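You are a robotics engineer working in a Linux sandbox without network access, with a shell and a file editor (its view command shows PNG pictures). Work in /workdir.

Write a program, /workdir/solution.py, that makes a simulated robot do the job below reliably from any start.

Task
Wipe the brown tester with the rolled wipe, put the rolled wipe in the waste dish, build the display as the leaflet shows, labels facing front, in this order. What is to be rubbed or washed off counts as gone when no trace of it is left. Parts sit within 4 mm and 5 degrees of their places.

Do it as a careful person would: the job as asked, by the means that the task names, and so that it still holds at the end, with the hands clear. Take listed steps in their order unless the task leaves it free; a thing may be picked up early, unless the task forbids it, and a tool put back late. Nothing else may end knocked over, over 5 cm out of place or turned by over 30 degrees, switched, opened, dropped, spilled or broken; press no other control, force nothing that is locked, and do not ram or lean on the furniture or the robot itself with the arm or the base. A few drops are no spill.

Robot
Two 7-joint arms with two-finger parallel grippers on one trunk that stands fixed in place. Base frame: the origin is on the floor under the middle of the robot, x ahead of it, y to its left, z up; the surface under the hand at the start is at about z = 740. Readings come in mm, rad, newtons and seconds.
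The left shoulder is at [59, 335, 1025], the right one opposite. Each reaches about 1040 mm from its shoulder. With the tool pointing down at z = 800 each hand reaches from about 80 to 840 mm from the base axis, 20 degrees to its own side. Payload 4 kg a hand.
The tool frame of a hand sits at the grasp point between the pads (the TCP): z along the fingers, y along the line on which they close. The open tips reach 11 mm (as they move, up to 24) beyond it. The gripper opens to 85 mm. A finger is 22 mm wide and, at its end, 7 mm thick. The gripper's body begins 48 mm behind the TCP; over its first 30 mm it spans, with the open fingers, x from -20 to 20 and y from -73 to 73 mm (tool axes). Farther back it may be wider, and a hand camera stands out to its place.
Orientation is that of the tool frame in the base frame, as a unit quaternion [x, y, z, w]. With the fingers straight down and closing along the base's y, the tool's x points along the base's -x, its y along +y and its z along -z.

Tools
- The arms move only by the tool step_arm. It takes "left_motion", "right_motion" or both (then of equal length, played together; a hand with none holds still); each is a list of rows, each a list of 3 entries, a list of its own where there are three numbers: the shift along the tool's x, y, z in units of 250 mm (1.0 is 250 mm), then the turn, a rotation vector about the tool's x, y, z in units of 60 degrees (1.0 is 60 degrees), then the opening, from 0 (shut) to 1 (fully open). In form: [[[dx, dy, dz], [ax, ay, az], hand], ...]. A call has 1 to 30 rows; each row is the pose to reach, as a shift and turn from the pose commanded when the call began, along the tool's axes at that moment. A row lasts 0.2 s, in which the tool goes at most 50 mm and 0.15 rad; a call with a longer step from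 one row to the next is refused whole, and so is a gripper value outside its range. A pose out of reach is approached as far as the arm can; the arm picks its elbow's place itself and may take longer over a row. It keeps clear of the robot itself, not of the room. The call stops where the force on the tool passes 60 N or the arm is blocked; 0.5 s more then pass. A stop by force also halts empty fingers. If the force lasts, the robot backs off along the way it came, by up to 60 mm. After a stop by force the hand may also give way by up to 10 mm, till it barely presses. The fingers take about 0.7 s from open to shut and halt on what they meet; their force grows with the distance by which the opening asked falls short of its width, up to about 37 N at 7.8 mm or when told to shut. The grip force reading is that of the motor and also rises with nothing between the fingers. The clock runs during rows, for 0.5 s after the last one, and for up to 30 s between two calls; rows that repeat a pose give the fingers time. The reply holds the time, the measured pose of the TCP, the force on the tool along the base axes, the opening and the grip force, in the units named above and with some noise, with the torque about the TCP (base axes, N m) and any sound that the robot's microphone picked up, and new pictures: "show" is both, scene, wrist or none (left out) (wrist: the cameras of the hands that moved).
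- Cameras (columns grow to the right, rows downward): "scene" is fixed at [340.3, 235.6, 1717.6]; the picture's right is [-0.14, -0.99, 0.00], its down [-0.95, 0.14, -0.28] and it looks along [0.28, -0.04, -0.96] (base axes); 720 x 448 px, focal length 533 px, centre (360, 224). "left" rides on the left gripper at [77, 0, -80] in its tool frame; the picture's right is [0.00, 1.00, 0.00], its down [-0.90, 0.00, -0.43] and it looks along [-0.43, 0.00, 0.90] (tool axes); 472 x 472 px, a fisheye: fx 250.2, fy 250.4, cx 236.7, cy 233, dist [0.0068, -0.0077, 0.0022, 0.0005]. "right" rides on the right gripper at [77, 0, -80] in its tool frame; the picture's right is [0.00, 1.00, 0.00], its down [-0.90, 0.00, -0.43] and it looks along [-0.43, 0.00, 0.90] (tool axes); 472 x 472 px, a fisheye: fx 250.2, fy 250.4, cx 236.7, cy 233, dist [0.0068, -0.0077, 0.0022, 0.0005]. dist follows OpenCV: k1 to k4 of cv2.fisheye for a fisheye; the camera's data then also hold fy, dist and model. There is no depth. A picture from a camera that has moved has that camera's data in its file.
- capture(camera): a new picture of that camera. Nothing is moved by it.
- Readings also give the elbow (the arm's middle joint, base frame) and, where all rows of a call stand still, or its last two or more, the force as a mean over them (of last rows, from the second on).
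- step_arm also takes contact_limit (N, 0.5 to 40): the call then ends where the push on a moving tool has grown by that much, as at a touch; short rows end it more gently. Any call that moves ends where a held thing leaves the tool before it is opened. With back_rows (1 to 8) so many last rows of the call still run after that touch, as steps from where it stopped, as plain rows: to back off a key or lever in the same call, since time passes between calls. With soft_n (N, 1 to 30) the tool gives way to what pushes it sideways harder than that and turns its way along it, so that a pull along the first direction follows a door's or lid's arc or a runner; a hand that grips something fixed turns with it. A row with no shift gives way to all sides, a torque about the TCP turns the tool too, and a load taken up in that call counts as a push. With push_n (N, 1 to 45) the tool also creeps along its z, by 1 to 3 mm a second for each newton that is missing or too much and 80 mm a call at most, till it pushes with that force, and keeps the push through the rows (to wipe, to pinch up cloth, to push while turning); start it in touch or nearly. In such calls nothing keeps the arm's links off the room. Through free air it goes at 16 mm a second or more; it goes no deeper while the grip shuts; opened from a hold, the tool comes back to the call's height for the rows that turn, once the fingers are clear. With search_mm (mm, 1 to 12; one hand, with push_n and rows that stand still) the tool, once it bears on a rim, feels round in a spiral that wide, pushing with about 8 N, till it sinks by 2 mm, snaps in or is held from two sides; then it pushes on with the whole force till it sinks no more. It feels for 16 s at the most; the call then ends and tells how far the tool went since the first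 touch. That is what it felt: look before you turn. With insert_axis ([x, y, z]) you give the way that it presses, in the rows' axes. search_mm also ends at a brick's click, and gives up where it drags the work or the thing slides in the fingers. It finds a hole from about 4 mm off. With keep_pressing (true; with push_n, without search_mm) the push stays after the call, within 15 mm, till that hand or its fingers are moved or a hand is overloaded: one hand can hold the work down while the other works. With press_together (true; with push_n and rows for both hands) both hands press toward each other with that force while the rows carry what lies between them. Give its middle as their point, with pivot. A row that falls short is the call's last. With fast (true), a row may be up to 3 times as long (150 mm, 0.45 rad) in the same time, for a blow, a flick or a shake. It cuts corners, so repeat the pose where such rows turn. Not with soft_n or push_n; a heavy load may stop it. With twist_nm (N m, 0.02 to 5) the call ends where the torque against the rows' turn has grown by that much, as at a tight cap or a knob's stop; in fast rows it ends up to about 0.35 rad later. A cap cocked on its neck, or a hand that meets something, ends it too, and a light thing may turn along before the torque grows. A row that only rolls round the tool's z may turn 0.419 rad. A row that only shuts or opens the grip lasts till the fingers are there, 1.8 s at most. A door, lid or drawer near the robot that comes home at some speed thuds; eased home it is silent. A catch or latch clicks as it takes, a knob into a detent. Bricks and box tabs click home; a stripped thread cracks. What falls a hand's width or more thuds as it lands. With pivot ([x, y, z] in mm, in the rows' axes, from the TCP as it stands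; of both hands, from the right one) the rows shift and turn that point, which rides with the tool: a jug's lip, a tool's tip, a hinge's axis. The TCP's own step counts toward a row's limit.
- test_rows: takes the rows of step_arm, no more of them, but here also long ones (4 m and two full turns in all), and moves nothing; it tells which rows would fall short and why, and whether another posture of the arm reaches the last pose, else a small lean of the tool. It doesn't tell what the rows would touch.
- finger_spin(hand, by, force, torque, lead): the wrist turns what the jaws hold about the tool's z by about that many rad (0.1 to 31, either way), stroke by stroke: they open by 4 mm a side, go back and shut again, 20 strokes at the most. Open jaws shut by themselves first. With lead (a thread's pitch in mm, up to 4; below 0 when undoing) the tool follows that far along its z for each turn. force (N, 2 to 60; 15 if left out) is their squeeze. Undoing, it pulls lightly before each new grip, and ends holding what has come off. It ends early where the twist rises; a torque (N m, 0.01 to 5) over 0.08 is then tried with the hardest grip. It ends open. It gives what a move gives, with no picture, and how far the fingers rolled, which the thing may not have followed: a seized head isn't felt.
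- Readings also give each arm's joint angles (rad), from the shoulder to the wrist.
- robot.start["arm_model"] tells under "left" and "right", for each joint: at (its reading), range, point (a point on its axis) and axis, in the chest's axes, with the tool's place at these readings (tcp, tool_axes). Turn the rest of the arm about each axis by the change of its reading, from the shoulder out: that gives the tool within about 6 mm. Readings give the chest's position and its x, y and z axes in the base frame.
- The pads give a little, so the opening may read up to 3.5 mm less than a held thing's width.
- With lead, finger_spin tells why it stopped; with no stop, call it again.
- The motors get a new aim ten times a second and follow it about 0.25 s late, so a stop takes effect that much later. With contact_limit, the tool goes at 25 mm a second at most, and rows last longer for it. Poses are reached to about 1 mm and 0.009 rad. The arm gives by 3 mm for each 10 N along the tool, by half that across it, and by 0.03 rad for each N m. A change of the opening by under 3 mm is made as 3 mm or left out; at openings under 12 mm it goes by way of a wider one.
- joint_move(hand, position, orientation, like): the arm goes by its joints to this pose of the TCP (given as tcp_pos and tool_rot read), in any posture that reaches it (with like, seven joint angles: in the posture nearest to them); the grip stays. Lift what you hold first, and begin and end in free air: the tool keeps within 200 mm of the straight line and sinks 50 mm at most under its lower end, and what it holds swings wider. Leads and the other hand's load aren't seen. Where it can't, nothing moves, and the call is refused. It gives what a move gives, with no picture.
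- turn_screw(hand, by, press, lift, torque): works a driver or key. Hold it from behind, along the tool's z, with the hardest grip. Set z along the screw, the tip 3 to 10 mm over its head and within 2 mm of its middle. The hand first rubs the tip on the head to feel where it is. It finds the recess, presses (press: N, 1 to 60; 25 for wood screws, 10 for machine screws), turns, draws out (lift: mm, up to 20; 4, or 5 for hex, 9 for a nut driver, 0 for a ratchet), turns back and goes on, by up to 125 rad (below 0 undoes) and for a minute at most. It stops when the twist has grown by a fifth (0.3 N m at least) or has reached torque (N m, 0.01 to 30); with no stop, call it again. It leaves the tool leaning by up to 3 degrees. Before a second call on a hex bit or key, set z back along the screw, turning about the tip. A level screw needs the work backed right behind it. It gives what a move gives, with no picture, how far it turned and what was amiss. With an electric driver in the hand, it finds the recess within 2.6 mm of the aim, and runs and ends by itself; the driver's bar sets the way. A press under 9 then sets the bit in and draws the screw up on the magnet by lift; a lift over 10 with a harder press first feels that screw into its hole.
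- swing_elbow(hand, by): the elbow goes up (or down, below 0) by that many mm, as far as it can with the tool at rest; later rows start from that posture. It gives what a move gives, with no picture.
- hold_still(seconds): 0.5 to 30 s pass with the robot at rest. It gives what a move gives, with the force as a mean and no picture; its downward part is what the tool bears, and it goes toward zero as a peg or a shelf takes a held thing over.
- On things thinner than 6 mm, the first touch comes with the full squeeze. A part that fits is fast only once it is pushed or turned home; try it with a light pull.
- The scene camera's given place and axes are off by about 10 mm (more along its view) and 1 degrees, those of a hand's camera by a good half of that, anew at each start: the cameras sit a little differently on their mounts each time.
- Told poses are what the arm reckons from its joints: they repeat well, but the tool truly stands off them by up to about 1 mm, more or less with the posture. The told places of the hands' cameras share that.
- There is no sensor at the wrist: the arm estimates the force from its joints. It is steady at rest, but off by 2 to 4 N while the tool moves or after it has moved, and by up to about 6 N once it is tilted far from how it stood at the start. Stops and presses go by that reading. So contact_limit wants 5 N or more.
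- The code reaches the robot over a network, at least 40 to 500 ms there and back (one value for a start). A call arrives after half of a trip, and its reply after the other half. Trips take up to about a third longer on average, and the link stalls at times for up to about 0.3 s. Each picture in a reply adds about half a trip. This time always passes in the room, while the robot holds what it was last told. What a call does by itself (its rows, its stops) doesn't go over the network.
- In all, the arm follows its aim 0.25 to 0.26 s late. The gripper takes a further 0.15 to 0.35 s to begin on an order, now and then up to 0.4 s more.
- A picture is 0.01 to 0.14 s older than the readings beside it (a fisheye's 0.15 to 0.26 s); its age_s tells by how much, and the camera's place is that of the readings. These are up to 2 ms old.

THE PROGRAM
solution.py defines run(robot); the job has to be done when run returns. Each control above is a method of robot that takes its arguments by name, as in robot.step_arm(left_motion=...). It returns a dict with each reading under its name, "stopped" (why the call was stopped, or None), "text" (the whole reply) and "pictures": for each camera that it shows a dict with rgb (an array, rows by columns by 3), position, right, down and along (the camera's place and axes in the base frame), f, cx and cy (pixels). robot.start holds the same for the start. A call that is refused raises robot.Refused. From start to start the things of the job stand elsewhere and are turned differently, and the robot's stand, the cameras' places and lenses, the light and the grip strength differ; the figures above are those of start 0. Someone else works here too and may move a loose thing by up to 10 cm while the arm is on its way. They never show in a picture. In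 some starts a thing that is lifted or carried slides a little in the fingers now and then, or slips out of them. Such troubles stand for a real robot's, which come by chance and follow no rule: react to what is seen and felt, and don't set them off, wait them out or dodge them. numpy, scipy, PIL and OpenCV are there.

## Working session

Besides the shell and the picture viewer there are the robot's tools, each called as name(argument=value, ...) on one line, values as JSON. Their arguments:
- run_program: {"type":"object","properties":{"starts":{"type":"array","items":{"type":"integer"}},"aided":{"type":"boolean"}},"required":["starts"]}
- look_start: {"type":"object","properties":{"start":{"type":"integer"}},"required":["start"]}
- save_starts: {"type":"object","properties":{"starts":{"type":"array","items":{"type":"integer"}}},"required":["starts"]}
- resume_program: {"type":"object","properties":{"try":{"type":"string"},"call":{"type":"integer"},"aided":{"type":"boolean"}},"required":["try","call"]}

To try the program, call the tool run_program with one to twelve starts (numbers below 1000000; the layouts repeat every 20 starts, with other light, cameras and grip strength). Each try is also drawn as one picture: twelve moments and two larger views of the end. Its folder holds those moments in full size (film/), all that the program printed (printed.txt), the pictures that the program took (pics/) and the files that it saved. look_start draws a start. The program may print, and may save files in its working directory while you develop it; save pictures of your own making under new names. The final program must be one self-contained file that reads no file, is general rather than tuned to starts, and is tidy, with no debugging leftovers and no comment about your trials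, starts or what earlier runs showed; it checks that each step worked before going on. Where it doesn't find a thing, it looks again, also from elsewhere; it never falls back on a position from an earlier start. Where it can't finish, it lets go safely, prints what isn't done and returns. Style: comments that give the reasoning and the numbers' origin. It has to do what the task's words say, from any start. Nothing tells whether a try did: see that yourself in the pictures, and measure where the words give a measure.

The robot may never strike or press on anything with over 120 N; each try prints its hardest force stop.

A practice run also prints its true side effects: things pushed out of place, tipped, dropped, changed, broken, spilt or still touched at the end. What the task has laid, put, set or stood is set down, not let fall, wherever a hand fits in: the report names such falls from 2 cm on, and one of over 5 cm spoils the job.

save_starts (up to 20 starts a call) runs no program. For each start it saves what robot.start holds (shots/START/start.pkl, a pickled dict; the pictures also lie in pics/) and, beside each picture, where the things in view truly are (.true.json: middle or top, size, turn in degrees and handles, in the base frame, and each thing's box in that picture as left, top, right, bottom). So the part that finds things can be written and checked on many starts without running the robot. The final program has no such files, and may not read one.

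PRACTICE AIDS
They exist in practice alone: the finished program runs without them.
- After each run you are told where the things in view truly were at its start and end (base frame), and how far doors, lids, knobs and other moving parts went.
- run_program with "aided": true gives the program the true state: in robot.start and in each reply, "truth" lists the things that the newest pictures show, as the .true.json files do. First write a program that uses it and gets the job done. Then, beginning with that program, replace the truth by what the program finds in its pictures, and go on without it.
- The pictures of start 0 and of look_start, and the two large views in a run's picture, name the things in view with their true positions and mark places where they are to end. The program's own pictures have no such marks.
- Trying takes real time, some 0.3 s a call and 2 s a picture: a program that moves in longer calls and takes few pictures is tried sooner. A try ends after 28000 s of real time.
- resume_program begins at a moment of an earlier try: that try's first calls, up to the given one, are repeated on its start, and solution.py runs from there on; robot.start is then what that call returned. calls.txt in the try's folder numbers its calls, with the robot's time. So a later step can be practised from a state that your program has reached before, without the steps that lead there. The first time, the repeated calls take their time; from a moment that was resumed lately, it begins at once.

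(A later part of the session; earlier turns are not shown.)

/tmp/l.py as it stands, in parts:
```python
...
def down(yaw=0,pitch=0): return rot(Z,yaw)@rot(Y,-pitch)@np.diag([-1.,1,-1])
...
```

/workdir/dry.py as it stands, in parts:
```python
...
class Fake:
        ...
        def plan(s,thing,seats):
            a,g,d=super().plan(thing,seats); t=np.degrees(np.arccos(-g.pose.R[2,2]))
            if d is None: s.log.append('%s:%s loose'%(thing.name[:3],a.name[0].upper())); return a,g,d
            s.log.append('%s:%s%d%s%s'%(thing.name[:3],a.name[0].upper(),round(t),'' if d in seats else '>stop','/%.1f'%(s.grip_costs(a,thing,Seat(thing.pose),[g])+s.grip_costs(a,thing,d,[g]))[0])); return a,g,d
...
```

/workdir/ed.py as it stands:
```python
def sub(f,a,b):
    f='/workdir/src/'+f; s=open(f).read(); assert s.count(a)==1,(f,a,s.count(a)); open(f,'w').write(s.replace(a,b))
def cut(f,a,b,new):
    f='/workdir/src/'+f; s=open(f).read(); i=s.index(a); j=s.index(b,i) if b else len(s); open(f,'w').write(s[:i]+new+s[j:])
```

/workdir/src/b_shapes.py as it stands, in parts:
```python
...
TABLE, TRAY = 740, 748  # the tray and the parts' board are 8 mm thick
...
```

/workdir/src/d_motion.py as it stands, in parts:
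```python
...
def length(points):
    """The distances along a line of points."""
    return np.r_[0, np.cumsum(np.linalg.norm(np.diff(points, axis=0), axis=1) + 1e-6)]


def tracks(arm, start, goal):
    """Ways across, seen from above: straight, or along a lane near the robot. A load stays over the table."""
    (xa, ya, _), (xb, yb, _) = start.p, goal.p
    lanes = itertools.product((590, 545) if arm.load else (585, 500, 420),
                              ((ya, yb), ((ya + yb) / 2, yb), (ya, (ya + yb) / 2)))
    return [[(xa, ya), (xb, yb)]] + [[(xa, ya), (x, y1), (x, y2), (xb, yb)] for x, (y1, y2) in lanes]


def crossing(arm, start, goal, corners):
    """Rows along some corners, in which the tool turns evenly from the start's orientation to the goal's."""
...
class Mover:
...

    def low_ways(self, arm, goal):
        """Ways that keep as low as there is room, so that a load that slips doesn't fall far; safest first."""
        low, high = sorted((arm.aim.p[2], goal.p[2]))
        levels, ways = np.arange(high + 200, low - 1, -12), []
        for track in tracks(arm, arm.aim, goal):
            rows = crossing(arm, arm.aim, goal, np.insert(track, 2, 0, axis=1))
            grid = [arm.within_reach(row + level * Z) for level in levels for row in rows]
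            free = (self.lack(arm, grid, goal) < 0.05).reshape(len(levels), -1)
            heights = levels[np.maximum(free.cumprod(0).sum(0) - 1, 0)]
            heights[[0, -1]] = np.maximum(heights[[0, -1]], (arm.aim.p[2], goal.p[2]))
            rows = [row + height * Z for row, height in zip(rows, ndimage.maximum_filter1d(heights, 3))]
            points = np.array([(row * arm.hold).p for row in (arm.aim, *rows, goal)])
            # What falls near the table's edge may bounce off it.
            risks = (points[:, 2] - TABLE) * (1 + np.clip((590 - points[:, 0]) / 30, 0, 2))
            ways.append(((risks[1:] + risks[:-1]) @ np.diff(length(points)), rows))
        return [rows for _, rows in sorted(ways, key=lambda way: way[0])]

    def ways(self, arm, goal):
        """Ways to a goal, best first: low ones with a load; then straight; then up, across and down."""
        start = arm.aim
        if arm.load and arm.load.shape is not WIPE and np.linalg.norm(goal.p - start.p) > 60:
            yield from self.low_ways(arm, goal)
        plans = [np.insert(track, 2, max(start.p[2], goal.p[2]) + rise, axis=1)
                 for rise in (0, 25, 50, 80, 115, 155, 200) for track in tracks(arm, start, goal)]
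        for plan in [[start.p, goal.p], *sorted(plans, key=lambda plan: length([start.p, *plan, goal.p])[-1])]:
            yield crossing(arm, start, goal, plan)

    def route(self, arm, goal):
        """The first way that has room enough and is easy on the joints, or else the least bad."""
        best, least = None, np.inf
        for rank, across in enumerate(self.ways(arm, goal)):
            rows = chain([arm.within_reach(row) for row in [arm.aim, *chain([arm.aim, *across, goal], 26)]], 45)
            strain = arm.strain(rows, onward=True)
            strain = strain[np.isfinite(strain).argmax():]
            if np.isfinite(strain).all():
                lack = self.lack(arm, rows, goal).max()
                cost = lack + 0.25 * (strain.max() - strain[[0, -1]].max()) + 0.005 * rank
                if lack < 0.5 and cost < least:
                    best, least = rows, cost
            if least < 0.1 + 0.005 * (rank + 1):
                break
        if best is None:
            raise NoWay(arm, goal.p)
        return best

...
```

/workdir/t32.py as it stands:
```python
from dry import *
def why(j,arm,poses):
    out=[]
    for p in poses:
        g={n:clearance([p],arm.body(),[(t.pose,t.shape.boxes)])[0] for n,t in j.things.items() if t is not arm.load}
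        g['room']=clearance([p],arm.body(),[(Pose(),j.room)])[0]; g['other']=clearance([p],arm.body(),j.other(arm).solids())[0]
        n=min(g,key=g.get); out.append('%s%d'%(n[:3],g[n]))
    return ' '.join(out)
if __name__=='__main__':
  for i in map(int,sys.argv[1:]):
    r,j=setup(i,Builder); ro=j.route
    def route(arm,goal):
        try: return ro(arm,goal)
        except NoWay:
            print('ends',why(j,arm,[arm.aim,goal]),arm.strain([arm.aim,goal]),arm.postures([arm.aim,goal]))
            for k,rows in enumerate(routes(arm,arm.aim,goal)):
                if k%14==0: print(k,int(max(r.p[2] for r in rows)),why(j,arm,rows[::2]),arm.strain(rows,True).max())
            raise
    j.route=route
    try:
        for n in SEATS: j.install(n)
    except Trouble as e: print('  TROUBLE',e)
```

```bash
cd /workdir; cp -r src src_034pre; python3 - <<'E'
from ed import *
sub('src/d_motion.py',"risks = (points[:, 2] - TABLE) * (1 + np.clip((590 - points[:, 0]) / 30, 0, 2))","risks = (points[:, 2] - TABLE) ** 2 * (1 + np.clip((590 - points[:, 0]) / 30, 0, 2))")
E
./mk.sh; (python3 dry.py 0 2 5 9 > /tmp/d1.txt &  python3 dry.py 11 13 16 18 > /tmp/d2.txt; wait); cat /tmp/d1.txt /tmp/d2.txt; cat src/b_shapes.py | sed -n 1,185p
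```

```text
2148 solution.py
0 fir:L0/1.2 sec:L0/0.2 hea:L12/0.8 rai:L0/1.8 pin:R0>stop/0.0h152/23 pin:L12/0.1h96/29 tea:L24/1.7h166/21 ora:R12/0.7h154/24 bro:L12/0.3h123/38 gre:R12/0.7h82/18 | t 654 calls 265 pics 81 cpu 6 
2 fir:L12/2.3 sec:L0/0.2 hea:L12/0.3 rai:L0/1.8 pin:R12/0.2h166/37 tea:R12/0.6h166/24 ora:R12/0.6h166/22 bro:R12/0.1h81/16 gre:R24/1.1h81/14 | t 598 calls 247 pics 75 cpu 5 
5 fir:L0/0.8 sec:L0/0.2 hea:L0/0.0 rai:L0/1.8 pin:L36/2.3h166/37 tea:L24/0.9h166/25 ora:L36/1.5h167/27 bro:L12/0.2h81/16 gre:L24/1.1h81/14 | t 611 calls 248 pics 75 cpu 6 
9 fir:L0/0.8 sec:L0/0.2 hea:L0/0.1 rai:L0/1.8 pin:R24/0.9h178/35 tea:R12/1.1h166/26 ora:R12/0.6h166/22 bro:L12/0.2h81/16 gre:R12/0.8h81/14 | t 580 calls 239 pics 75 cpu 5 
11 fir:L0/1.5 sec:L0/0.2 hea:L12/0.2 rai:L0/1.8 pin:R24/0.6h178/35 tea:R12/0.6h166/25 ora:R12/0.6h166/22 bro:R24/0.5h129/20 gre:R24/1.1h81/14 | t 596 calls 244 pics 75 cpu 6 
13 fir:L0/0.8 sec:L0/0.2 hea:L0/0.0 rai:L0/1.8 pin:R0>stop/0.3h152/26 pin:L12/0.1h96/29 tea:R24/1.3h166/25 ora:R12/0.7h154/29 bro:L12/0.2h81/16 gre:R12/0.7h189/19 | t 648 calls 262 pics 81 cpu 6 
16 fir:L0/0.8 sec:L0/0.2 hea:L0/0.1 rai:L0/1.8 pin:R24/0.8h167/38 tea:R12/1.1h166/26 ora:R12/0.6h166/23 bro:L12/0.1h189/22 gre:R24/1.1h165/17 | t 602 calls 244 pics 75 cpu 7 
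18 fir:L12/2.3 sec:L0/0.2 hea:L12/0.3 rai:L0/1.8 pin:R12/0.1h178/35 tea:R12/0.6h166/26 ora:R12/0.6h166/22 bro:R12/0.1h81/16 gre:R12/1.0h81/14 | t 587 calls 244 pics 75 cpu 5 


# ---------------------------------------------------------------------------
# The shapes of the things, measured in calibrated pictures. Each has its
# origin under its middle, z up, its width along x and its front toward -y.
# ---------------------------------------------------------------------------

def along_loop(corners, spacing):
    """Points, tangents and outward normals along an anticlockwise polygon."""
    parts = []
    for a, b in zip(corners, np.roll(corners, -1, 0)):
        count = int(np.linalg.norm(b - a) / spacing + 0.4)
        tangent = unit(b - a)
        parts += [(a + (b - a) * (k + 0.5) / count, tangent, tangent[::-1] * (1, -1)) for k in range(count)]
    return np.array(parts).transpose(1, 0, 2)


def rim(x, y, z, width, depth, corner=0, hole=False, spacing=5):
    """The straight sides of a level rectangle, less its rounded corners."""
    half = np.array([width, depth]) / 2
    points, tangents, outward = along_loop(half * [(-1, -1), (1, -1), (1, 1), (-1, 1)], spacing)
    straight = np.abs(points * tangents).sum(1) < np.abs(tangents) @ half - corner
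    flat = np.stack([points + (x, y), tangents, -outward if hole else outward])[:, straight]
    edges = np.pad(flat, ((0, 0), (0, 0), (0, 1)))
    edges[0, :, 2] = z
    return edges


class Rims:
    """A thing that is known by the rims of its level faces."""

    def __init__(self, rims, boxes, shade, hiders=()):
        self.edges, self.boxes, self.shade, self.hiders = np.concatenate(rims, 1), boxes, shade, hiders

    def outline(self, eye):
        return self.edges

    def level_edges(self):
        return self.edges[0, ::2], self.edges[2, ::2]


class Plate:
    """A flat part, from its outline (x, z) and its thickness.

    A dark part (one with a `shade`) shows best by its silhouette. Bare wood has the
    colour of what lies behind it, and shows by the creases between its faces too.
    """

    def __init__(self, corners, thickness, boxes, shade):
        self.thickness, self.boxes, self.shade, self.hiders = thickness, boxes, shade, ()
        self.edges = np.insert(along_loop(np.array(corners, float), 4), 1, 0, axis=2)
        # Points all over its face, at least 7 mm from the edge.
        grid = np.mgrid[-120:121:12, :1, 8:125:8].reshape(3, -1).T.astype(float)
        self.face = grid[[cv2.pointPolygonTest(np.float32(corners), (x, z), True) > 7 for x, _, z in grid]]

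    def outline(self, eye):
        points, tangents, outward = self.edges
        parts = []
        for face in (Y, -Y):
            edge = points + face * self.thickness / 2
            wide, narrow = (eye - edge) @ face > 0, ((eye - edge) * outward).sum(1) > 0
            shows = wide | narrow if self.shade is None else wide != narrow
            parts.append(np.stack([edge, tangents, outward + face])[:, shows])
        return np.concatenate(parts, 1)

    def level_edges(self):
        top = self.edges[0, self.edges[2, :, 2] > 0.99]
        top = top[(top[:, 2, None] == top[:, 2]).sum(1) > 2][::2]  # not the floors of notches
        sides = np.repeat([Y, -Y], len(top), 0)
        return np.tile(top, (2, 1)) + sides * self.thickness / 2, sides


class Oval:
    """A bottle: rows of height, half width and half depth of its oval sections."""

    def __init__(self, rows, squareness, boxes, shade=None):
        self.rows, self.power, self.boxes, self.shade, self.hiders = np.array(rows, float), squareness, boxes, shade, ()
        self.height = self.rows[-1, 0]
        levels = np.unique(np.r_[self.rows[:, 0], np.arange(2, self.height, 3)])
        self.skin = self.surface(levels[:, None], np.arange(0, 360, 7.5))
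        around = np.roll(self.skin, -1, 1) - np.roll(self.skin, 1, 1)
        self.normals = unit(np.cross(around, np.gradient(self.skin, axis=0)))
        self.normals[0], self.normals[-1] = -Z, Z

    def halves(self, z):
        return [np.interp(z, self.rows[:, 0], self.rows[:, k]) for k in (1, 2)]

    def width(self, z, yaw):
        """At height z, between two fingers that close along y turned by yaw."""
        return 2 * (self.surface(z, np.arange(0, 360, 5)) @ turn(Z, yaw)[:, 1]).max()

    def surface(self, z, degrees):
        (a, b), c, s = self.halves(z), np.cos(np.radians(degrees)), np.sin(np.radians(degrees))
        radius = (np.abs(c) ** self.power + np.abs(s) ** self.power) ** (-1 / self.power)
        return np.stack(np.broadcast_arrays(a * radius * c, b * radius * s, z), -1)

    def outline(self, eye):
        """The outline runs where the skin turns away from the eye."""
        facing = (unit(eye - self.skin) * self.normals).sum(-1)
        grid = np.concatenate([self.skin, self.normals, facing[..., None]], -1)
        pairs = np.concatenate([np.stack([grid, np.roll(grid, 1, 1)]).reshape(2, -1, 7),
                                np.stack([grid[:-1], grid[1:]]).reshape(2, -1, 7)], 1)
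        a, b = pairs[:, pairs[0, :, 6] * pairs[1, :, 6] < 0]
        crossing = a + (b - a) * (a[:, 6] / (a[:, 6] - b[:, 6]))[:, None]
        points, normals = crossing[:, :3], crossing[:, 3:6]
        ahead = points[:, None] + unit(eye - points)[:, None] * np.arange(4, 130, 5)[:, None]
        width, depth = self.halves(ahead[..., 2])
        inside = np.abs(ahead[..., 0] / width) ** self.power + np.abs(ahead[..., 1] / depth) ** self.power < 0.9
        clear = ~(inside & (ahead[..., 2] > 0) & (ahead[..., 2] < self.height)).any(1)
        return np.stack([points, unit(np.cross(normals, eye - points)), normals])[:, clear]

    def level_edges(self):
        ring = self.surface(self.height - 4, np.arange(0, 360, 10))
        return ring, np.cross(np.roll(ring, -1, 0) - np.roll(ring, 1, 0), Z)


def finger_length(opening):
    """How far the tips reach beyond the TCP; the fingers swing forward as they shut."""
    return 24 - 13 * (opening / 85) ** 2.5


def hand_boxes(opening):
    """The hand's bulk in tool axes."""
    g, tip = opening / 2, finger_length(opening)
    finger = [((g, g + 9), 11, (tip - 12, tip)), ((g, g + 15), 11, (tip - 38, tip - 12)),
              ((g, g + 18), 14, (tip - 45, tip - 33)), ((min(g, 8 + g / 2), g + 32), 20, (-48, tip - 42))]
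    return ([box(x, sorted((s * y[0], s * y[1])), z) for y, x, z in finger for s in (1, -1)]
            + [box(20, 64 + g / 4, (-100, -48)), box(40, 42, (-150, -98))])


# Behind the palm: the wrist, the hand camera, the plug opposite to it, and the arm's own camera.
WRIST_BOXES = [box(46, 46, (-350, -150)), box((40, 101), 20, (-130, -79)), box((-58, -28), 20, (-123, -83)),
               box((40, 86), 45, (-182, -132))]

TABLE, TRAY = 740, 748  # the tray and the parts' board are 8 mm thick
DECK, STEP = 21, 46  # heights of the base's deck and of its back row's step
SLOT_X = 108
POCKETS = {"pink": (-64, 24), "teal": (0, 24), "orange": (64, 24), "brown": (-45, -24), "grey": (45, -24)}
RED, GREEN, BLUE = np.eye(3)

# The base's lit wood is redder than the table and than its own shaded hollows.
BASE = Rims([rim(0, 0, DECK, 248, 144, 5), rim(0, 24, STEP, 196.2, 46, 5)]
            + [rim(s * SLOT_X, 0, DECK, 7.1, 126, 1, True, 4) for s in (1, -1)]
            + [rim(x, y, *((STEP, 55.6, 38.5) if y > 0 else (DECK, 64.2, 40.3)), 6, True) for x, y in POCKETS.values()],
            [box(124, 72, (0, DECK)), box(98, (1, 47), (0, STEP))], RED,
            hiders=[box(97.5, (1.5, 46.5), (0, STEP - 0.5))])

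TALL = Oval([(0, 22, 14.2), (4, 24.1, 15.8), (20, 24.9, 16.3), (75, 25, 16), (88, 23.5, 15.8), (100, 20.3, 13.6),
             (110, 16.9, 11.7), (118, 15.4, 9.8), (134, 14.4, 9.6), (141, 14.1, 9.8), (144, 12.5, 8.5)], 2.75,
            [box(25, 16.5, (0, 100)), box(20, 13.5, (100, 116)), box(15, 11, (116, 144))])
SHORT = Oval([(0, 26.6, 15.6), (4, 28.5, 16.6), (20, 28.8, 16.9), (35, 27.7, 16.4), (50, 26.4, 15.3), (63, 25, 15.1),
              (75, 26.2, 15.5), (85, 27, 16.3), (100, 27.4, 15.4), (108, 25.9, 15.1), (113, 21.4, 13), (116, 11.6, 6.7)],
             2.65, [box(29, 17, (0, 116))])
CHEEK = Plate([(-62, 0), (62, 0), (62, 125), (54.5, 125), (54.5, 99), (49.5, 99), (49.5, 125), (35, 125),
               (-30, 45), (-49.5, 45), (-49.5, 25), (-54.5, 25), (-54.5, 45), (-62, 45)], 6,
              [box((-62, -30), 3, (0, 45)), box((-30, 2), 3, (0, 85)), box((2, 62), 3, (0, 125))], None)
HEADER = Plate([(-122, 0), (122, 0), (122, 115), (-122, 115)], 4, [box(122, 2, (0, 115))], -RED)
RAIL = Plate([(-122, 0), (122, 0), (122, 32), (-122, 32)], 4, [box(122, 2, (0, 32))], -RED)
DISH = Rims([rim(0, 0, 26.5, 159, 68.5, 12)], [box(80, 35, (0, 28))], None)
WIPE = Rims([rim(0, 0, 10, 105, 25, 0, spacing=3)], [box(53, 14, (-35, 20))], BLUE)  # lifted, its ends hang down


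class Seat:
    """Where a thing is to stand.

    `rims` are the heights over that place at which it can catch on the way in,
    and `hover` is where it is held while its place in the fingers is measured.
    """

    def __init__(self, pose, rims=(0,), hover=(0, 0, 30)):
        self.pose, self.rims, self.hover = pose, rims, np.array(hover)

    def on(self, frame):
        return Seat(frame * self.pose, self.rims, frame.R @ self.hover)


# The leaflet's steps, in the base's axes. Header and rail first enter the cheeks' notches, and then
# their own notches take the cheeks. Parts hover clear of what is built before them: the cheeks over
# the step, the back row before its neighbours, the front row over the rail.
SEATS = {"first cheek": Seat(standing(SLOT_X, 0, 9.3, 90), (12,), (0, 0, 40)),
         "second cheek": Seat(standing(-SLOT_X, 0, 9.3, 90), (12,), (0, 0, 40)),
         "header": Seat(standing(0, 52, 98.5, 0), (27, 10), (0, 0, 46)),
         "rail": Seat(standing(0, -52, 26, 0), (21, 8), (0, 0, 40)),
         **{name: Seat(standing(x, y, STEP - 7, 0), (7,), (0, -45, 24)) for name, (x, y) in POCKETS.items() if y > 0},
         **{name: Seat(standing(x, y, DECK - 7, 0), (7,), (0, 0, 48)) for name, (x, y) in POCKETS.items() if y < 0}}Traceback (most recent call last):
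  File "<stdin>", line 2, in <module>
  File "/workdir/ed.py", line 2, in sub
    f='/workdir/src/'+f; s=open(f).read(); assert s.count(a)==1,(f,a,s.count(a)); open(f,'w').write(s.replace(a,b))
                           ~~~~^^^
FileNotFoundError: [Errno 2] No such file or directory: '/workdir/src/src/d_motion.py'
```

```bash
cd /workdir; python3 - <<'E'
from ed import *
sub('d_motion.py',"risks = (points[:, 2] - TABLE) * (1 + np.clip((590 - points[:, 0]) / 30, 0, 2))","risks = (points[:, 2] - TABLE) ** 2 * (1 + np.clip((590 - points[:, 0]) / 30, 0, 2))")
E
./mk.sh; (python3 dry.py 0 2 5 9 > /tmp/d1.txt &  python3 dry.py 11 13 16 18 > /tmp/d2.txt; wait); cat /tmp/d1.txt /tmp/d2.txt
```

```text
2148 solution.py
0 fir:L0/1.2 sec:L0/0.2 hea:L12/0.8 rai:L0/1.8 pin:R0>stop/0.0h152/23 pin:L12/0.1h96/29 tea:L24/1.7h166/21 ora:R12/0.7h154/24 bro:L12/0.3h123/38 gre:R12/0.7h82/18 | t 654 calls 265 pics 81 cpu 7 
2 fir:L12/2.3 sec:L0/0.2 hea:L12/0.3 rai:L0/1.8 pin:R12/0.2h166/37 tea:R12/0.6h166/24 ora:R12/0.6h166/22 bro:R12/0.1h81/16 gre:R24/1.1h81/14 | t 598 calls 247 pics 75 cpu 5 
5 fir:L0/0.8 sec:L0/0.2 hea:L0/0.0 rai:L0/1.8 pin:L36/2.3h154/32 tea:L24/0.9h166/25 ora:L36/1.5h167/27 bro:L12/0.2h81/16 gre:L24/1.1h81/14 | t 612 calls 248 pics 75 cpu 5 
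9 fir:L0/0.8 sec:L0/0.2 hea:L0/0.1 rai:L0/1.8 pin:R24/0.9h178/35 tea:R12/1.1h166/26 ora:R12/0.6h166/22 bro:L12/0.2h81/16 gre:R12/0.8h81/14 | t 581 calls 239 pics 75 cpu 5 
11 fir:L0/1.5 sec:L0/0.2 hea:L12/0.2 rai:L0/1.8 pin:R24/0.6h178/35 tea:R12/0.6h166/25 ora:R12/0.6h166/22 bro:R24/0.5h129/20 gre:R24/1.1h81/14 | t 597 calls 245 pics 75 cpu 6 
13 fir:L0/0.8 sec:L0/0.2 hea:L0/0.0 rai:L0/1.8 pin:R0>stop/0.3h152/26 pin:L12/0.1h96/29 tea:R24/1.3h166/25 ora:R12/0.7h154/29 bro:L12/0.2h81/16 gre:R12/0.7h81/14 | t 653 calls 265 pics 81 cpu 7 
16 fir:L0/0.8 sec:L0/0.2 hea:L0/0.1 rai:L0/1.8 pin:R24/0.8h167/38 tea:R12/1.1h166/26 ora:R12/0.6h166/23 bro:L12/0.1h81/18 gre:R24/1.1h93/15 | t 601 calls 244 pics 75 cpu 6 
18 fir:L12/2.3 sec:L0/0.2 hea:L12/0.3 rai:L0/1.8 pin:R12/0.1h166/36 tea:R12/0.6h166/26 ora:R12/0.6h166/22 bro:R12/0.1h81/16 gre:R12/1.0h81/14 | t 588 calls 244 pics 75 cpu 5 
```

```bash
cd /workdir; cp src/d_motion.py /tmp/d_low.py; python3 - <<'E'
from ed import *
cut('d_motion.py','    def low_ways(self','    def route(self','''    def ways(self, arm, goal):
        """Ways to a goal, best first: straight; then up, across and down.

        A load is kept low, where a slip does the least harm.
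        """
        start, weight = arm.aim, 3 * bool(arm.load)
        plans = [np.insert(track, 2, max(start.p[2], goal.p[2]) + rise, axis=1)
                 for rise in (0, 20, 40, 60, 85, 115, 155, 200) for track in tracks(arm, start, goal)]
        plans.sort(key=lambda plan: length([start.p, *plan, goal.p])[-1] + weight * plan[0, 2])
        return (crossing(arm, start, goal, plan) for plan in [[start.p, goal.p], *plans])

''')
E
./mk.sh; (python3 dry.py 0 2 5 9 > /tmp/d1.txt &  python3 dry.py 11 13 16 18 > /tmp/d2.txt; wait); cat /tmp/d1.txt /tmp/d2.txt; cat ed.py
```

```text
2132 solution.py
0 fir:L0/1.2 sec:L0/0.2 hea:L12/0.8 rai:L0/1.8 pin:R0>stop/0.0h151/23 pin:L12/0.1h84/30 tea:L24/1.7h147/25 ora:R12/0.7h147/24 bro:L12/0.3h127/47 gre:R12/0.7h82/27 | t 652 calls 264 pics 81 cpu 7 
2 fir:L12/2.3 sec:L0/0.2 hea:L12/0.3 rai:L0/1.8 pin:R12/0.2h178/37 tea:R12/0.6h147/28 ora:R12/0.6h147/27 bro:R12/0.1h81/17 gre:R24/1.1h81/21 | t 597 calls 247 pics 75 cpu 6 
5 fir:L0/0.8 sec:L0/0.2 hea:L0/0.0 rai:L0/1.8 pin:L36/2.3h178/34 tea:L24/0.9h178/29 ora:L36/1.5h148/30 bro:L12/0.2h81/18 gre:L24/1.1h81/21 | t 610 calls 248 pics 75 cpu 6 
9 fir:L0/0.8 sec:L0/0.2 hea:L0/0.1 rai:L0/1.8 pin:R24/0.9h147/37 tea:R12/1.1h178/29 ora:R12/0.6h147/27 bro:L12/0.2h81/18 gre:R12/0.8h81/20 | t 578 calls 239 pics 75 cpu 6 
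11 fir:L0/1.5 sec:L0/0.2 hea:L12/0.2 rai:L0/1.8 pin:R24/0.6h177/34 tea:R12/0.6h147/28 ora:R12/0.6h147/27 bro:R24/0.5h81/19 gre:R24/1.1h81/21 | t 596 calls 245 pics 75 cpu 7 
13 fir:L0/0.8 sec:L0/0.2 hea:L0/0.0 rai:L0/1.8 pin:R0>stop/0.3h151/26 pin:L12/0.1h84/30 tea:R24/1.3h147/29 ora:R12/0.7h147/27 bro:L12/0.2h81/18 gre:R12/0.7h81/20 | t 648 calls 263 pics 81 cpu 7 
16 fir:L0/0.8 sec:L0/0.2 hea:L0/0.1 rai:L0/1.8 pin:R24/0.8h178/37 tea:R12/1.1h178/28 ora:R12/0.6h82/24 bro:L12/0.1h81/17 gre:R24/1.1h81/21 | t 601 calls 245 pics 75 cpu 7 
18 fir:L12/2.3 sec:L0/0.2 hea:L12/0.3 rai:L0/1.8 pin:R12/0.1h147/37 tea:R12/0.6h147/29 ora:R12/0.6h147/27 bro:R12/0.1h81/17 gre:R12/1.0h81/21 | t 588 calls 244 pics 75 cpu 6 
def sub(f,a,b):
    f='/workdir/src/'+f; s=open(f).read(); assert s.count(a)==1,(f,a,s.count(a)); open(f,'w').write(s.replace(a,b))
def cut(f,a,b,new):
    f='/workdir/src/'+f; s=open(f).read(); i=s.index(a); j=s.index(b,i) if b else len(s); open(f,'w').write(s[:i]+new+s[j:])
```

```bash
cd /workdir; cat src/a_geometry.py src/c_vision.py; cat src/y_fake.txt
```

```text
import contextlib
import itertools

import cv2
import numpy as np
from scipy import ndimage
from scipy.optimize import least_squares
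from scipy.spatial.transform import Rotation

# ---------------------------------------------------------------------------
# Geometry. Lengths are in mm, angles in degrees unless named otherwise.
# ---------------------------------------------------------------------------

X, Y, Z = np.eye(3)
FLAT = X + Y  # multiplying by this drops a vector's height


def unit(v):
    return v / (np.linalg.norm(v, axis=-1, keepdims=True) + 1e-12)


def turn(axis, degrees):
    return spin(np.radians(degrees) * np.asarray(axis, float))


def spin(rotation_vector):
    return Rotation.from_rotvec(rotation_vector).as_matrix()


def rotation_vector(matrix):
    return Rotation.from_matrix(matrix).as_rotvec()


def azimuth(v):
    return np.degrees(np.arctan2(v[..., 1], v[..., 0]))


def wrap(degrees, period=360):
    return (degrees + period / 2) % period - period / 2


class Pose:
    """A rigid frame: origin p, and axes as the columns of R."""

    def __init__(self, p=(0, 0, 0), R=np.eye(3)):
        self.p, self.R = np.array(p, float), R

    def __mul__(self, other):
        return Pose(self.at(other.p), self.R @ other.R)

    def __add__(self, shift):
        return Pose(self.p + shift, self.R)

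    def inverse(self):
        return Pose(-self.p @ self.R, self.R.T)

    def at(self, points):
        return np.asarray(points, float) @ self.R.T + self.p

    def local(self, points):
        return (np.asarray(points, float) - self.p) @ self.R

    def nudged(self, d):
        """Shifted by d[:3] and turned by d[3:] (rad), both in its own axes."""
        return self * Pose(d[:3], spin(d[3:]))

    def offset(self, other):
        """The nudge that leads from this pose to the other."""
        return np.r_[self.local(other.p), rotation_vector(self.R.T @ other.R)]

    def turned(self, R, about=None):
        about = self.p if about is None else about
        return Pose(about + R @ (self.p - about), R @ self.R)

    def toward(self, other, share):
        return self.nudged(self.offset(other) * share)

    @property
    def yaw(self):
        return azimuth(self.R[:, 0])

    @property
    def tilt(self):
        return np.degrees(np.arccos(np.clip(self.R[2, 2], -1, 1)))


def standing(x, y, z, yaw):
    return Pose((x, y, z), turn(Z, yaw))


def box(x, y, z):
    """A box from three ranges; a single number r stands for -r to r."""
    return np.array([(-r, r) if np.isscalar(r) else r for r in (x, y, z)], float).T


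def level_grid(x, y, z):
    """Points a mm apart, from -x to x and from -y to y, at height z."""
    return np.stack(np.broadcast_arrays(np.arange(-x, x + 1)[:, None], np.arange(-y, y + 1), z), -1)


def in_sight(eye, points, solids):
    """Which points no solid hides from the eye. A solid is a pose with its boxes."""
    free = np.ones(len(points), bool)
    for pose, boxes in solids:
        origin = pose.local(eye)
        ray = pose.local(points) - origin + 1e-9
        for low, high in boxes:
            a, b = (low - origin) / ray, (high - origin) / ray
            enter, leave = np.minimum(a, b).max(-1), np.maximum(a, b).min(-1)
            free &= (enter > leave) | (enter < 0) | (enter > 1)
    return free


def blocks(solids):
    """The solids' boxes as arrays of middles, of axes (as rows) and of half sizes."""
    found = [(pose.at((low + high) / 2), pose.R.T, (high - low) / 2) for pose, boxes in solids for low, high in boxes]
    return map(np.array, zip(*found))


def clearance(poses, body, solids, enough=40):
    """For each pose, how near the body (solids that ride on the pose) comes to the other solids.

    Two boxes are at least as far apart as their shadows on any line. The lines
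    tried are those of the separating axis theorem, so no thin plate is missed.
    """
    (middles, axes, halves), (centres, other_axes, other_halves) = blocks(body), blocks(solids)
    turns = np.array([pose.R.T for pose in poses])
    middles, axes = np.array([pose.p for pose in poses])[:, None] + middles @ turns, axes @ turns[:, None]
    arms, other_arms = axes * halves[..., None], other_axes * other_halves[..., None]
    extent = np.abs(arms).sum(-2)[:, :, None] + np.abs(other_arms).sum(-2)
    n, a, b = (np.abs(middles[:, :, None] - centres) < extent + enough).all(-1).nonzero()
    u, v = axes[n, a], other_axes[b]
    lines = np.concatenate([u, v, unit(np.cross(u[:, :, None], v[:, None])).reshape(-1, 9, 3)], 1)
    vectors = np.concatenate([(middles[n, a] - centres[b])[:, None], arms[n, a], other_arms[b]], 1)
    shadows = np.abs(lines @ vectors.transpose(0, 2, 1))
    gaps = np.full(len(poses), float(enough))
    np.minimum.at(gaps, n, (shadows[..., 0] - shadows[..., 1:].sum(-1)).max(1))
    return gaps


# ---------------------------------------------------------------------------
# Vision: known shapes are fitted to the edges in the hand cameras' pictures.
# ---------------------------------------------------------------------------

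def in_disc(pixels):
    """Which pixels lie in the picture and in the fisheye's lit disc, which has a radius of 255 px."""
    return (np.abs(pixels - 236).max(-1) < 230) & (np.linalg.norm(pixels - 236, axis=-1) < 245)


class View:
    """One picture of a hand camera. `mounts` holds each camera's correction."""

    def __init__(self, hand, picture, solids, mounts):
        self.hand, self.lens, self.solids, self.mounts = hand, picture, solids, mounts
        self.image = cv2.GaussianBlur(picture["rgb"].astype(np.float32), (0, 0), 0.7)
        axes = np.array([picture[k] for k in ("right", "down", "along")], float).T
        self.told = Pose(picture["position"], Rotation.from_matrix(axes).as_matrix())

    @property
    def camera(self):
        return self.told * self.mounts[self.hand]

    def project(self, points):
        """OpenCV's fisheye model."""
        c, lens = self.camera.local(points), self.lens
        radius = np.hypot(c[..., 0], c[..., 1]) + 1e-9
        angle = np.arctan2(radius, c[..., 2])
        bent = angle * np.polyval([*lens["dist"][::-1], 1], np.minimum(angle, 1.3) ** 2)
        return c[..., :2] * (bent / radius)[..., None] * (lens["f"], lens["fy"]) + (lens["cx"], lens["cy"])

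    def colours(self, pixels):
        flat = pixels.reshape(len(pixels), -1, 2).astype(np.float32)
        seen = cv2.remap(self.image, flat, None, cv2.INTER_LINEAR, borderMode=cv2.BORDER_REPLICATE)
        return seen.reshape(*pixels.shape[:-1], 3)

    def sees(self, points, solids=()):
        """Which points lie in the picture with nothing in between."""
        free = in_disc(self.project(points))
        free[free] = in_sight(self.camera.p, points[free], [*self.solids, *solids])
        return free


def contrast(before, after, shade):
    """Edge strength: the change of colour, relative to the brightness there.

    Where the shape's colour tells which way the change must go (`shade`, from
    outside to inside), edges that go the other way don't count.
    """
    step = before - after
    size = np.linalg.norm(step, axis=-1) / 1.7 if shade is None else np.maximum(step @ shade, 0)
    return size, size / ((before + after).mean(-1) / 2 + 20)


def edge_offsets(view, pixels, normals, shade, window):
    """Distance in px to the likeliest edge along each normal, and its credit (0 to 1)."""
    steps = np.arange(-2 * window - 2, 2 * window + 2.1, 0.5)
    along = normals[:, ::-1] * (1, -1)
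    grid = (pixels[:, None, None] + steps[:, None, None] * normals[:, None, None]
            + np.array([-1.5, 0, 1.5])[:, None] * along[:, None, None])
    line = view.colours(grid).mean(2)
    size, strength = contrast(line[:, :-2], line[:, 2:], shade)
    left, middle, right = size[:, :-2], size[:, 1:-1], size[:, 2:]
    place = steps[2:-2] + 0.25 * (right - left) / np.maximum(2 * middle - left - right, 1e-3)
    # Grain gives strengths of about 0.015, faint real edges about 0.05.
    credit = strength[:, 1:-1] ** 2 / (strength[:, 1:-1] ** 2 + 0.05 ** 2)
    credit *= (middle >= left) & (middle > right)
    best = (credit * np.exp(-0.5 * np.minimum(place / window, 9) ** 2)).argmax(1)
    rows = np.arange(len(best))
    return place[rows, best], credit[rows, best]


def measure(shape, pose, view, solids, window):
    """For each visible outline point: its edge's offset, credit and slope by the pose."""
    points, tangents, outward = shape.outline(pose.local(view.camera.p))
    seen = view.sees(pose.at(points), [*solids, (pose, shape.hiders)])
    if isinstance(shape, Plate) and abs(pose.p[2] - TRAY) < 1.4:
        seen &= points[:, 2] > 1  # its holder on the parts' board hides the lower edge
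    if not seen.any():
        return np.zeros(0), np.zeros(0), np.zeros((0, 6))
    points, tangents, outward = points[seen], tangents[seen], outward[seen]
    pixels = view.project(pose.at(points))
    slopes = (view.project(pose.at(points[:, None] + 0.1 * np.eye(3))) - pixels[:, None]) / 0.1
    normals = unit(np.einsum("ni,nij->nj", tangents, slopes))[:, ::-1] * (1, -1)
    pull = np.einsum("nij,nj->ni", slopes, normals)
    sign = np.where((pull * outward).sum(1) < 0, -1, 1)[:, None]
    offsets, credit = edge_offsets(view, pixels, normals * sign, shape.shade, window)
    return offsets, credit, np.hstack([pull, np.cross(points, pull)]) * sign


class Fit:
    """A shape's pose, refined on the pictures' edges within a given spread.

    `spread` is how far the point `pivot` may shift from the guess (mm), and the shape turn
    (degrees), all in the shape's own axes. `support` is the share of the visible outline
    that lies on an edge, `count` the number of its points.
    """

    def __init__(self, shape, guess, views, spread, solids=(), windows=(4, 3, 2, 1.5, 1, 1), pivot=(0, 0, 0)):
        effect = np.eye(6)
        effect[:3, 3:] = np.cross(np.eye(3), pivot).T
        prior = effect.T @ np.diag(np.r_[spread[:3], np.radians(spread[3:])] ** -2.0) @ effect
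        self.pose = guess
        for window in windows:
            found = [measure(shape, self.pose, view, solids, window) for view in views]
            offsets, credit, slopes = (np.concatenate(part) for part in zip(*found))
            step = np.zeros(6)
            for _ in range(4):
                misses = offsets - slopes @ step
                weights = credit / (1 + (2 * misses / window) ** 2) / window ** 2
                self.information = slopes.T @ (slopes * weights[:, None])
                step = np.linalg.solve(self.information + prior,
                                       slopes.T @ (weights * offsets) - prior @ guess.offset(self.pose))
            self.pose = self.pose.nudged(step)
        self.count = len(offsets)
        self.support = (credit * np.exp(-0.5 * misses ** 2)).sum() / max(self.count, 1)


def search(shape, views, centre, reach, yaws, keep, solids=(), cell=2.0):
    """The `keep` best upright poses within `reach` (x, y) of centre, with their scores.

    The pictures are laid onto the planes of the shape's level edges. There an
    edge looks the same from everywhere, so the evidence of all pictures can be
    added up and the shape's edges slid over it.
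    """
    points, outward = shape.level_edges()
    rim = int(np.linalg.norm(points[:, :2], axis=1).max() / cell) + 2
    nx, ny = (int(r / cell) for r in reach)
    xs, ys = (c + cell * np.arange(-n - rim, n + rim + 1) for c, n in zip(centre, (nx, ny)))
    bins = 24
    evidence = {}
    for height in np.unique(points[:, 2]):
        plane = np.stack(np.broadcast_arrays(xs[:, None], ys, centre[2] + height), -1)
        total, looks = np.zeros((bins, len(xs), len(ys)), np.float32), 1.0
        for view in views:
            seen = view.sees(plane[::4, ::4], solids).repeat(4, 0).repeat(4, 1)[:len(xs), :len(ys)]
            if seen.any():
                laid = cv2.GaussianBlur(view.colours(view.project(plane)), (0, 0), 0.6)
                gx, gy = (np.gradient(laid, axis=k) / (laid.mean(-1, keepdims=True) + 20) for k in (0, 1))
                mix = np.eye(3) / 1.7 if shape.shade is None else -np.array([shape.shade]).T
                gx, gy = (gx @ mix).astype(np.float32), (gy @ mix).astype(np.float32)
                energy = (gx ** 2 + gy ** 2).sum(-1) + 1e-9
                credit = seen * energy / (energy + 0.05 ** 2)
                for k, a in enumerate(np.arange(bins) * 2 * np.pi / bins):
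                    part = gx * np.float32(np.cos(a)) + gy * np.float32(np.sin(a))
                    part = part if shape.shade is None else np.maximum(part, 0)
                    total[k] += credit * (((part ** 2).sum(-1) / energy) ** 4 - 0.15)
                looks = looks + seen
        evidence[height] = total / np.float32(looks)
    scores = np.zeros((len(yaws), 2 * nx + 1, 2 * ny + 1), np.float32)
    for score, yaw in zip(scores, yaws):
        cells = np.round(points @ turn(Z, yaw).T / cell).astype(int) + rim
        facing = np.round((azimuth(outward) + yaw) * bins / 360).astype(int) % bins
        for (i, j, _), k, height in zip(cells, facing, points[:, 2]):
            score += evidence[height][k, i:i + 2 * nx + 1, j:j + 2 * ny + 1]
    best = scores.max(0) / len(points)
    peaks = np.argwhere(best == ndimage.maximum_filter(best, int(20 / cell) | 1))
    peaks = sorted(map(tuple, peaks), key=lambda ij: -best[ij])[:keep]
    return [(standing(xs[i + rim], ys[j + rim], centre[2], yaws[scores[:, i, j].argmax()]), best[i, j])
            for i, j in peaks]


def calibrate(views, guess):
    """How one camera sits on its hand, and where that arm sees the base.

    Each picture of the base tells where the camera was relative to it. With
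    the hand turned several ways, only one mount makes all of them agree.
    """
    sightings = []
    for view in views:
        start = search(BASE, [view], guess.p, (26, 26), guess.yaw + np.arange(-4, 5), 1)[0][0]
        fit = Fit(BASE, start, [view], (10, 10, 10, 2, 2, 2))
        if fit.count > 350 and fit.support > 0.6:
            # The arm's own reckoning is off by some tenths of a mm with each posture.
            noise = np.linalg.inv(fit.information) + np.diag([0.2, 0.2, 0.2, 0.0005, 0.0005, 0.0005]) ** 2
            sightings.append((view.told, view.camera.inverse() * fit.pose, np.linalg.inv(np.linalg.cholesky(noise))))

    def unpack(d):
        return Pose().nudged(d[:6]), guess.nudged(np.r_[d[6:8], 0, 0, 0, d[8]])

    def misses(d):
        mount, base = unpack(d)
        errors = [weight @ base.offset(told * mount * seen) for told, seen, weight in sightings]
        return np.concatenate([*errors, d[:6] / [8, 8, 8, 0.02, 0.02, 0.02], d[6:] / 100])

    solved = least_squares(misses, np.zeros(9), loss="soft_l1", f_scale=2, x_scale="jac")
    return *unpack(solved.x), len(sightings)


def skin_colour(shape, pose, view, heights, angles, solids):
    """The mean colour of a patch of a bottle, and how well the picture shows it (0 to 1)."""
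    z, a = np.array(heights, float)[:, None], np.array(angles, float)
    points = shape.surface(z, a)
    normals = unit(np.cross(shape.surface(z, a + 1) - points, points - shape.surface(z - 1, a)))
    eye = pose.local(view.camera.p) - points
    facing = (unit(eye) * normals).sum(-1) * view.sees(pose.at(points), solids)
    sharpness = np.clip(facing * 250 / np.linalg.norm(eye, axis=-1), 0, 1) * (facing > 0.2)
    weights = sharpness[..., None] + 1e-9
    return (view.colours(view.project(pose.at(points))) * weights).sum((0, 1)) / weights.sum(), sharpness.mean()


def likeness(view, colour):
    """For each pixel, how much it speaks for a colour (0 to 1). Hues that the picture is full of say little."""
    def bins(colours):
        red, green, blue = np.moveaxis(np.log(colours + 4), -1, 0)
        axes = (32 + (red - green) / 0.03, 32 + (blue - green) / 0.03, green / 0.15)
        return tuple(np.clip(axis, 0, 63).astype(int) for axis in axes)

    def density(colours, blur):
        counts = np.zeros((64, 64, 40))
        np.add.at(counts, bins(colours), 1)
        return ndimage.gaussian_filter(counts / counts.sum(), blur)

    hue_blur = 1 + 3 * np.ptp(np.log(colour))  # the stronger a hue, the more it changes with the light
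    own = density(colour, (hue_blur, hue_blur, 3))
    return (own / (own + density(view.image, 1) + 1e-4))[bins(view.image)]


def best_rests(points, rate, centre, reach, count):
    """Poses in which some points rest on the table, or on something low, within `reach` of centre; best first.

    Of `count` random poses the best are kept, and each of those is varied, less and less.
    `rate` scores poses, given as middles and axes; it is told how coarse the search still is.
    """
    chance = np.random.default_rng(0)
    low, high = (centre[0] - reach, centre[1] - reach, TABLE), (centre[0] + reach, centre[1] + reach, TABLE + STEP)
    places, turns = chance.uniform(low, high, (count, 3)), Rotation.from_quat(chance.normal(size=(count, 4)))
    brood = 1
    for level in range(15):
        coarse, axes = 0.85 ** level, turns.as_matrix().transpose(0, 2, 1)
        middles = places - np.concatenate([(part[..., 2] @ points.T).min(1) for part in np.array_split(axes, 8)])[:, None] * Z
        scores = np.concatenate([rate(middles[k:k + 10000], axes[k:k + 10000], coarse) for k in range(0, len(axes), 10000)])
        best = scores.reshape(-1, brood).argmax(1) + np.arange(0, len(scores), brood)
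        best = best[np.argsort(-scores[best])][:int(count / 40 * 0.72 ** level) + 1]
        brood = 10 if len(best) > 400 else 30
        noise = chance.normal(size=(len(best) * brood, 6)) * chance.uniform(0, coarse, (len(best) * brood, 1))
        noise[::brood] = 0
        places = np.clip(places[best.repeat(brood)] + 14 * noise[:, :3], low, high)
        turns = turns[best.repeat(brood)] * Rotation.from_rotvec(0.25 * noise[:, 3:])
    return [(Pose(middles[k], axes[k].T), scores[k]) for k in best]


def cells(pixels):
    """The rows and columns of pixels."""
    return np.moveaxis(np.clip(pixels.round().astype(int), 0, 471), -1, 0)[::-1]


def fallen_bottle(shape, colours, label_top, views, centre, reach):
    """Likely poses of a bottle that lies or leans: they cover its body's colour and its cap's (and paper's)."""
    z, angles = np.linspace(4, shape.height - 4, 10)[:, None], np.arange(0, 360, 30)
    on_label = (z > 10) & (z < label_top) & (np.abs(angles % 180 - 90) < 44)
    parts = (on_label | (z > shape.height - 23)).ravel().astype(int)
    points = shape.surface(z, angles).reshape(-1, 3) - shape.height / 2 * Z
    normals = unit(points * (1, 2.5, 0))
    gains = [np.stack([likeness(view, colour) - 0.25 for colour in colours]) for view in views]

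    def rate(middles, axes, _):
        covered = 0
        for view, gain in zip(views, gains):
            pixels = view.project(middles[:, None] + points @ axes)
            facing = np.einsum("nki,ni->nk", normals @ axes, unit(view.camera.p - middles))
            covered += (np.maximum(facing, 0) * in_disc(pixels) * gain[(parts, *cells(pixels))]) @ np.eye(2)[parts]
        return np.sqrt(np.maximum(covered, 0)).sum(1) + 0.01 * covered.sum(1)

    # In three pictures a fallen tester scores 9 or more, and the best of other places about 6.
    return [pose * Pose(-shape.height / 2 * Z) for pose, score in best_rests(points, rate, centre, reach, 20000) if score > 7]


def unexplained(view, colour, known):
    """What the known things (poses with shapes) don't account for in a picture.

    That is each pixel's likeness to a colour, and its distance to the next edge of each of 12 directions.
    """
    slopes = np.array([cv2.Sobel(np.log(view.image + 20), cv2.CV_32F, *way) for way in ((1, 0), (0, 1))])
    gx, gy = np.take_along_axis(slopes, (slopes ** 2).sum(0).argmax(-1)[None, ..., None], -1)[..., 0]
    edges = cv2.Canny(np.int16(gx * 1000), np.int16(gy * 1000), 150, 300, L2gradient=True)
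    gain = cv2.GaussianBlur(np.minimum(likeness(view, colour), 0.5) * 2 - 0.3, (0, 0), 2)
    for pose, shape in known:
        points, tangents, _ = shape.outline(pose.local(view.camera.p))
        dashes = view.project(pose.at(np.stack([points - 3 * tangents, points + 3 * tangents], 1)))
        cv2.polylines(edges, dashes[view.sees(pose.at(points), [(pose, shape.hiders)])].round().astype(np.int32), False, 0, 4)
        for low, high in shape.boxes:
            grid = np.stack(np.meshgrid(*np.linspace(low, high, 5).T), -1).reshape(-1, 3)
            cv2.fillConvexPoly(gain, cv2.convexHull(view.project(pose.at(grid)).astype(np.int32)), 0)
    askew = np.abs(wrap(np.degrees(np.arctan2(gx, -gy)) - np.arange(0, 180, 15)[:, None, None], 180)) > 13
    return gain, np.stack([cv2.distanceTransform(np.uint8(off | (edges == 0)), cv2.DIST_L2, 3) for off in askew])


def fallen_plate(shape, colour, known, views, centre, reach):
    """Likely poses of a plate that lies or leans: its outline runs along edges, and its face covers its colour."""
    middle, (rim_points, tangents, _) = shape.face.mean(0), shape.edges[:, ::shape.edges.shape[1] // 30]
    points = np.vstack([rim_points, rim_points + 4 * tangents, shape.face[::len(shape.face) // 14]]) - middle
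    maps, n = [unexplained(view, colour, known) for view in views], len(rim_points)

    def rate(middles, axes, coarse):
        score = 0
        for view, (gain, distances) in zip(views, maps):
            pixels = view.project(middles[:, None] + points @ axes)
            (rows, columns), lit, steps = cells(pixels), in_disc(pixels), pixels[:, n:2 * n] - pixels[:, :n]
            near = np.exp(-0.5 * (distances / (2 + 5 * coarse)) ** 2)
            near -= 0.7 * near.mean(0) + 0.1  # where edges run all ways, a match says little
            matches = near[np.round(azimuth(steps) / 15).astype(int) % 12, rows[:, :n], columns[:, :n]]
            score += (matches * lit[:, :n] * np.minimum(np.linalg.norm(steps, axis=-1) / 3, 1)).mean(1)
            facing = np.abs((axes[:, 1] * unit(view.camera.p - middles)).sum(1))
            score += (gain[rows, columns] * lit)[:, 2 * n:].mean(1) * np.sqrt(facing)
        return score

    return [pose * Pose(-middle) for pose, _ in best_rests(rim_points - middle, rate, centre, reach, 80000)]


def print_evidence(shape, pose, views, solids):
    """Above 0 if the print is on a sign's -y side. Letters stand out by 0.35 in log brightness, grain by 0.12."""
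    height = shape.boxes[0][1, 2]
    points, evidence = pose.at(np.mgrid[-50:51:2, :1, 6:height - 5:2].reshape(3, -1).T), 0
    for view in views:
        seen = view.sees(points, solids)
        if seen.mean() > 0.5:
            brightness = np.log(view.colours(view.project(points[seen])).mean(-1) + 10)
            facing = unit(points.mean(0) - view.camera.p) @ pose.R[:, 1]
            evidence += facing ** 3 * (np.percentile(brightness, 98) - np.median(brightness) - 0.22)
    return evidence
def _fake_take(self):
    a = self.left
    if not a.load:
        wipe, grips = self.things["wipe"], grips_for(WIPE); g = grips[self.grip_costs(a, wipe, Seat(wipe.pose), grips).argmin()]
        self.park(self.right); a.opening = g.opening; self.travel(a, a.within_reach(wipe.pose * g.pose + 60 * Z)); self.refit(wipe, [self.snap(a)])
        self.move(a, wipe.pose * g.pose, 20); self.refit(wipe, [self.snap(a)]); self.lift(a, 60); self.set_opening(a, 0)
        a.load, a.grip, a.hold = wipe, g, grips[0].pose.inverse(); g.width = -9
Wiper.take_wipe = _fake_take
def _true(f): return lambda *a: f(*a) or True
for _n in ("lid_is_clean", "side_is_clean", "dish_is_filled"): setattr(Wiper, _n, _true(getattr(Wiper, _n)))
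```

```bash
cd /workdir; awk 'length>120{print FILENAME": "FNR": "length}' src/[a-h]_*.py; python3 dryw.py 0 2 5 9 11 13 2>&1 | tail -12; python3 -m pyflakes --version 2>&1 | head -1
```

```text
src/b_shapes.py: 152: 121
src/c_vision.py: 232: 126
src/c_vision.py: 233: 124
src/c_vision.py: 267: 126
src/c_vision.py: 282: 126
src/e_finder.py: 216: 124
src/g_wipe.py: 75: 124
src/g_wipe.py: 78: 124
0 bro:L0/0.0h56/0 wi54/1.3 [y110 b59 c2.5]h58/0 z748 y-90 | t 412 cloth 201 cpu 1 {}
2 bro:R0/0.0h56/0 wi42/0.7 [y120 b45 c2.5]h58/0 z748 y-90 | t 406 cloth 202 cpu 1 {}
5 bro:L0/0.0h56/0 wi42/0.7 [y120 b59 c2.3]h58/0 z748 y-90 | t 415 cloth 202 cpu 1 {}
9 bro:R0/0.0h56/0 wi42/0.7 [y120 b59 c2.3]h58/0 z748 y-89 | t 404 cloth 203 cpu 1 {}
11 bro:R0/0.0h56/0 wi30/0.6 [y110 b59 c2.5]h58/0 z748 y-89 | t 406 cloth 203 cpu 1 {}
13 bro:L0/0.0h56/0 wi30/0.4 [y110 b59 c2.5]h58/0 z748 y-89 | t 426 cloth 202 cpu 1 {}
python3.13: No module named pyflakes
```

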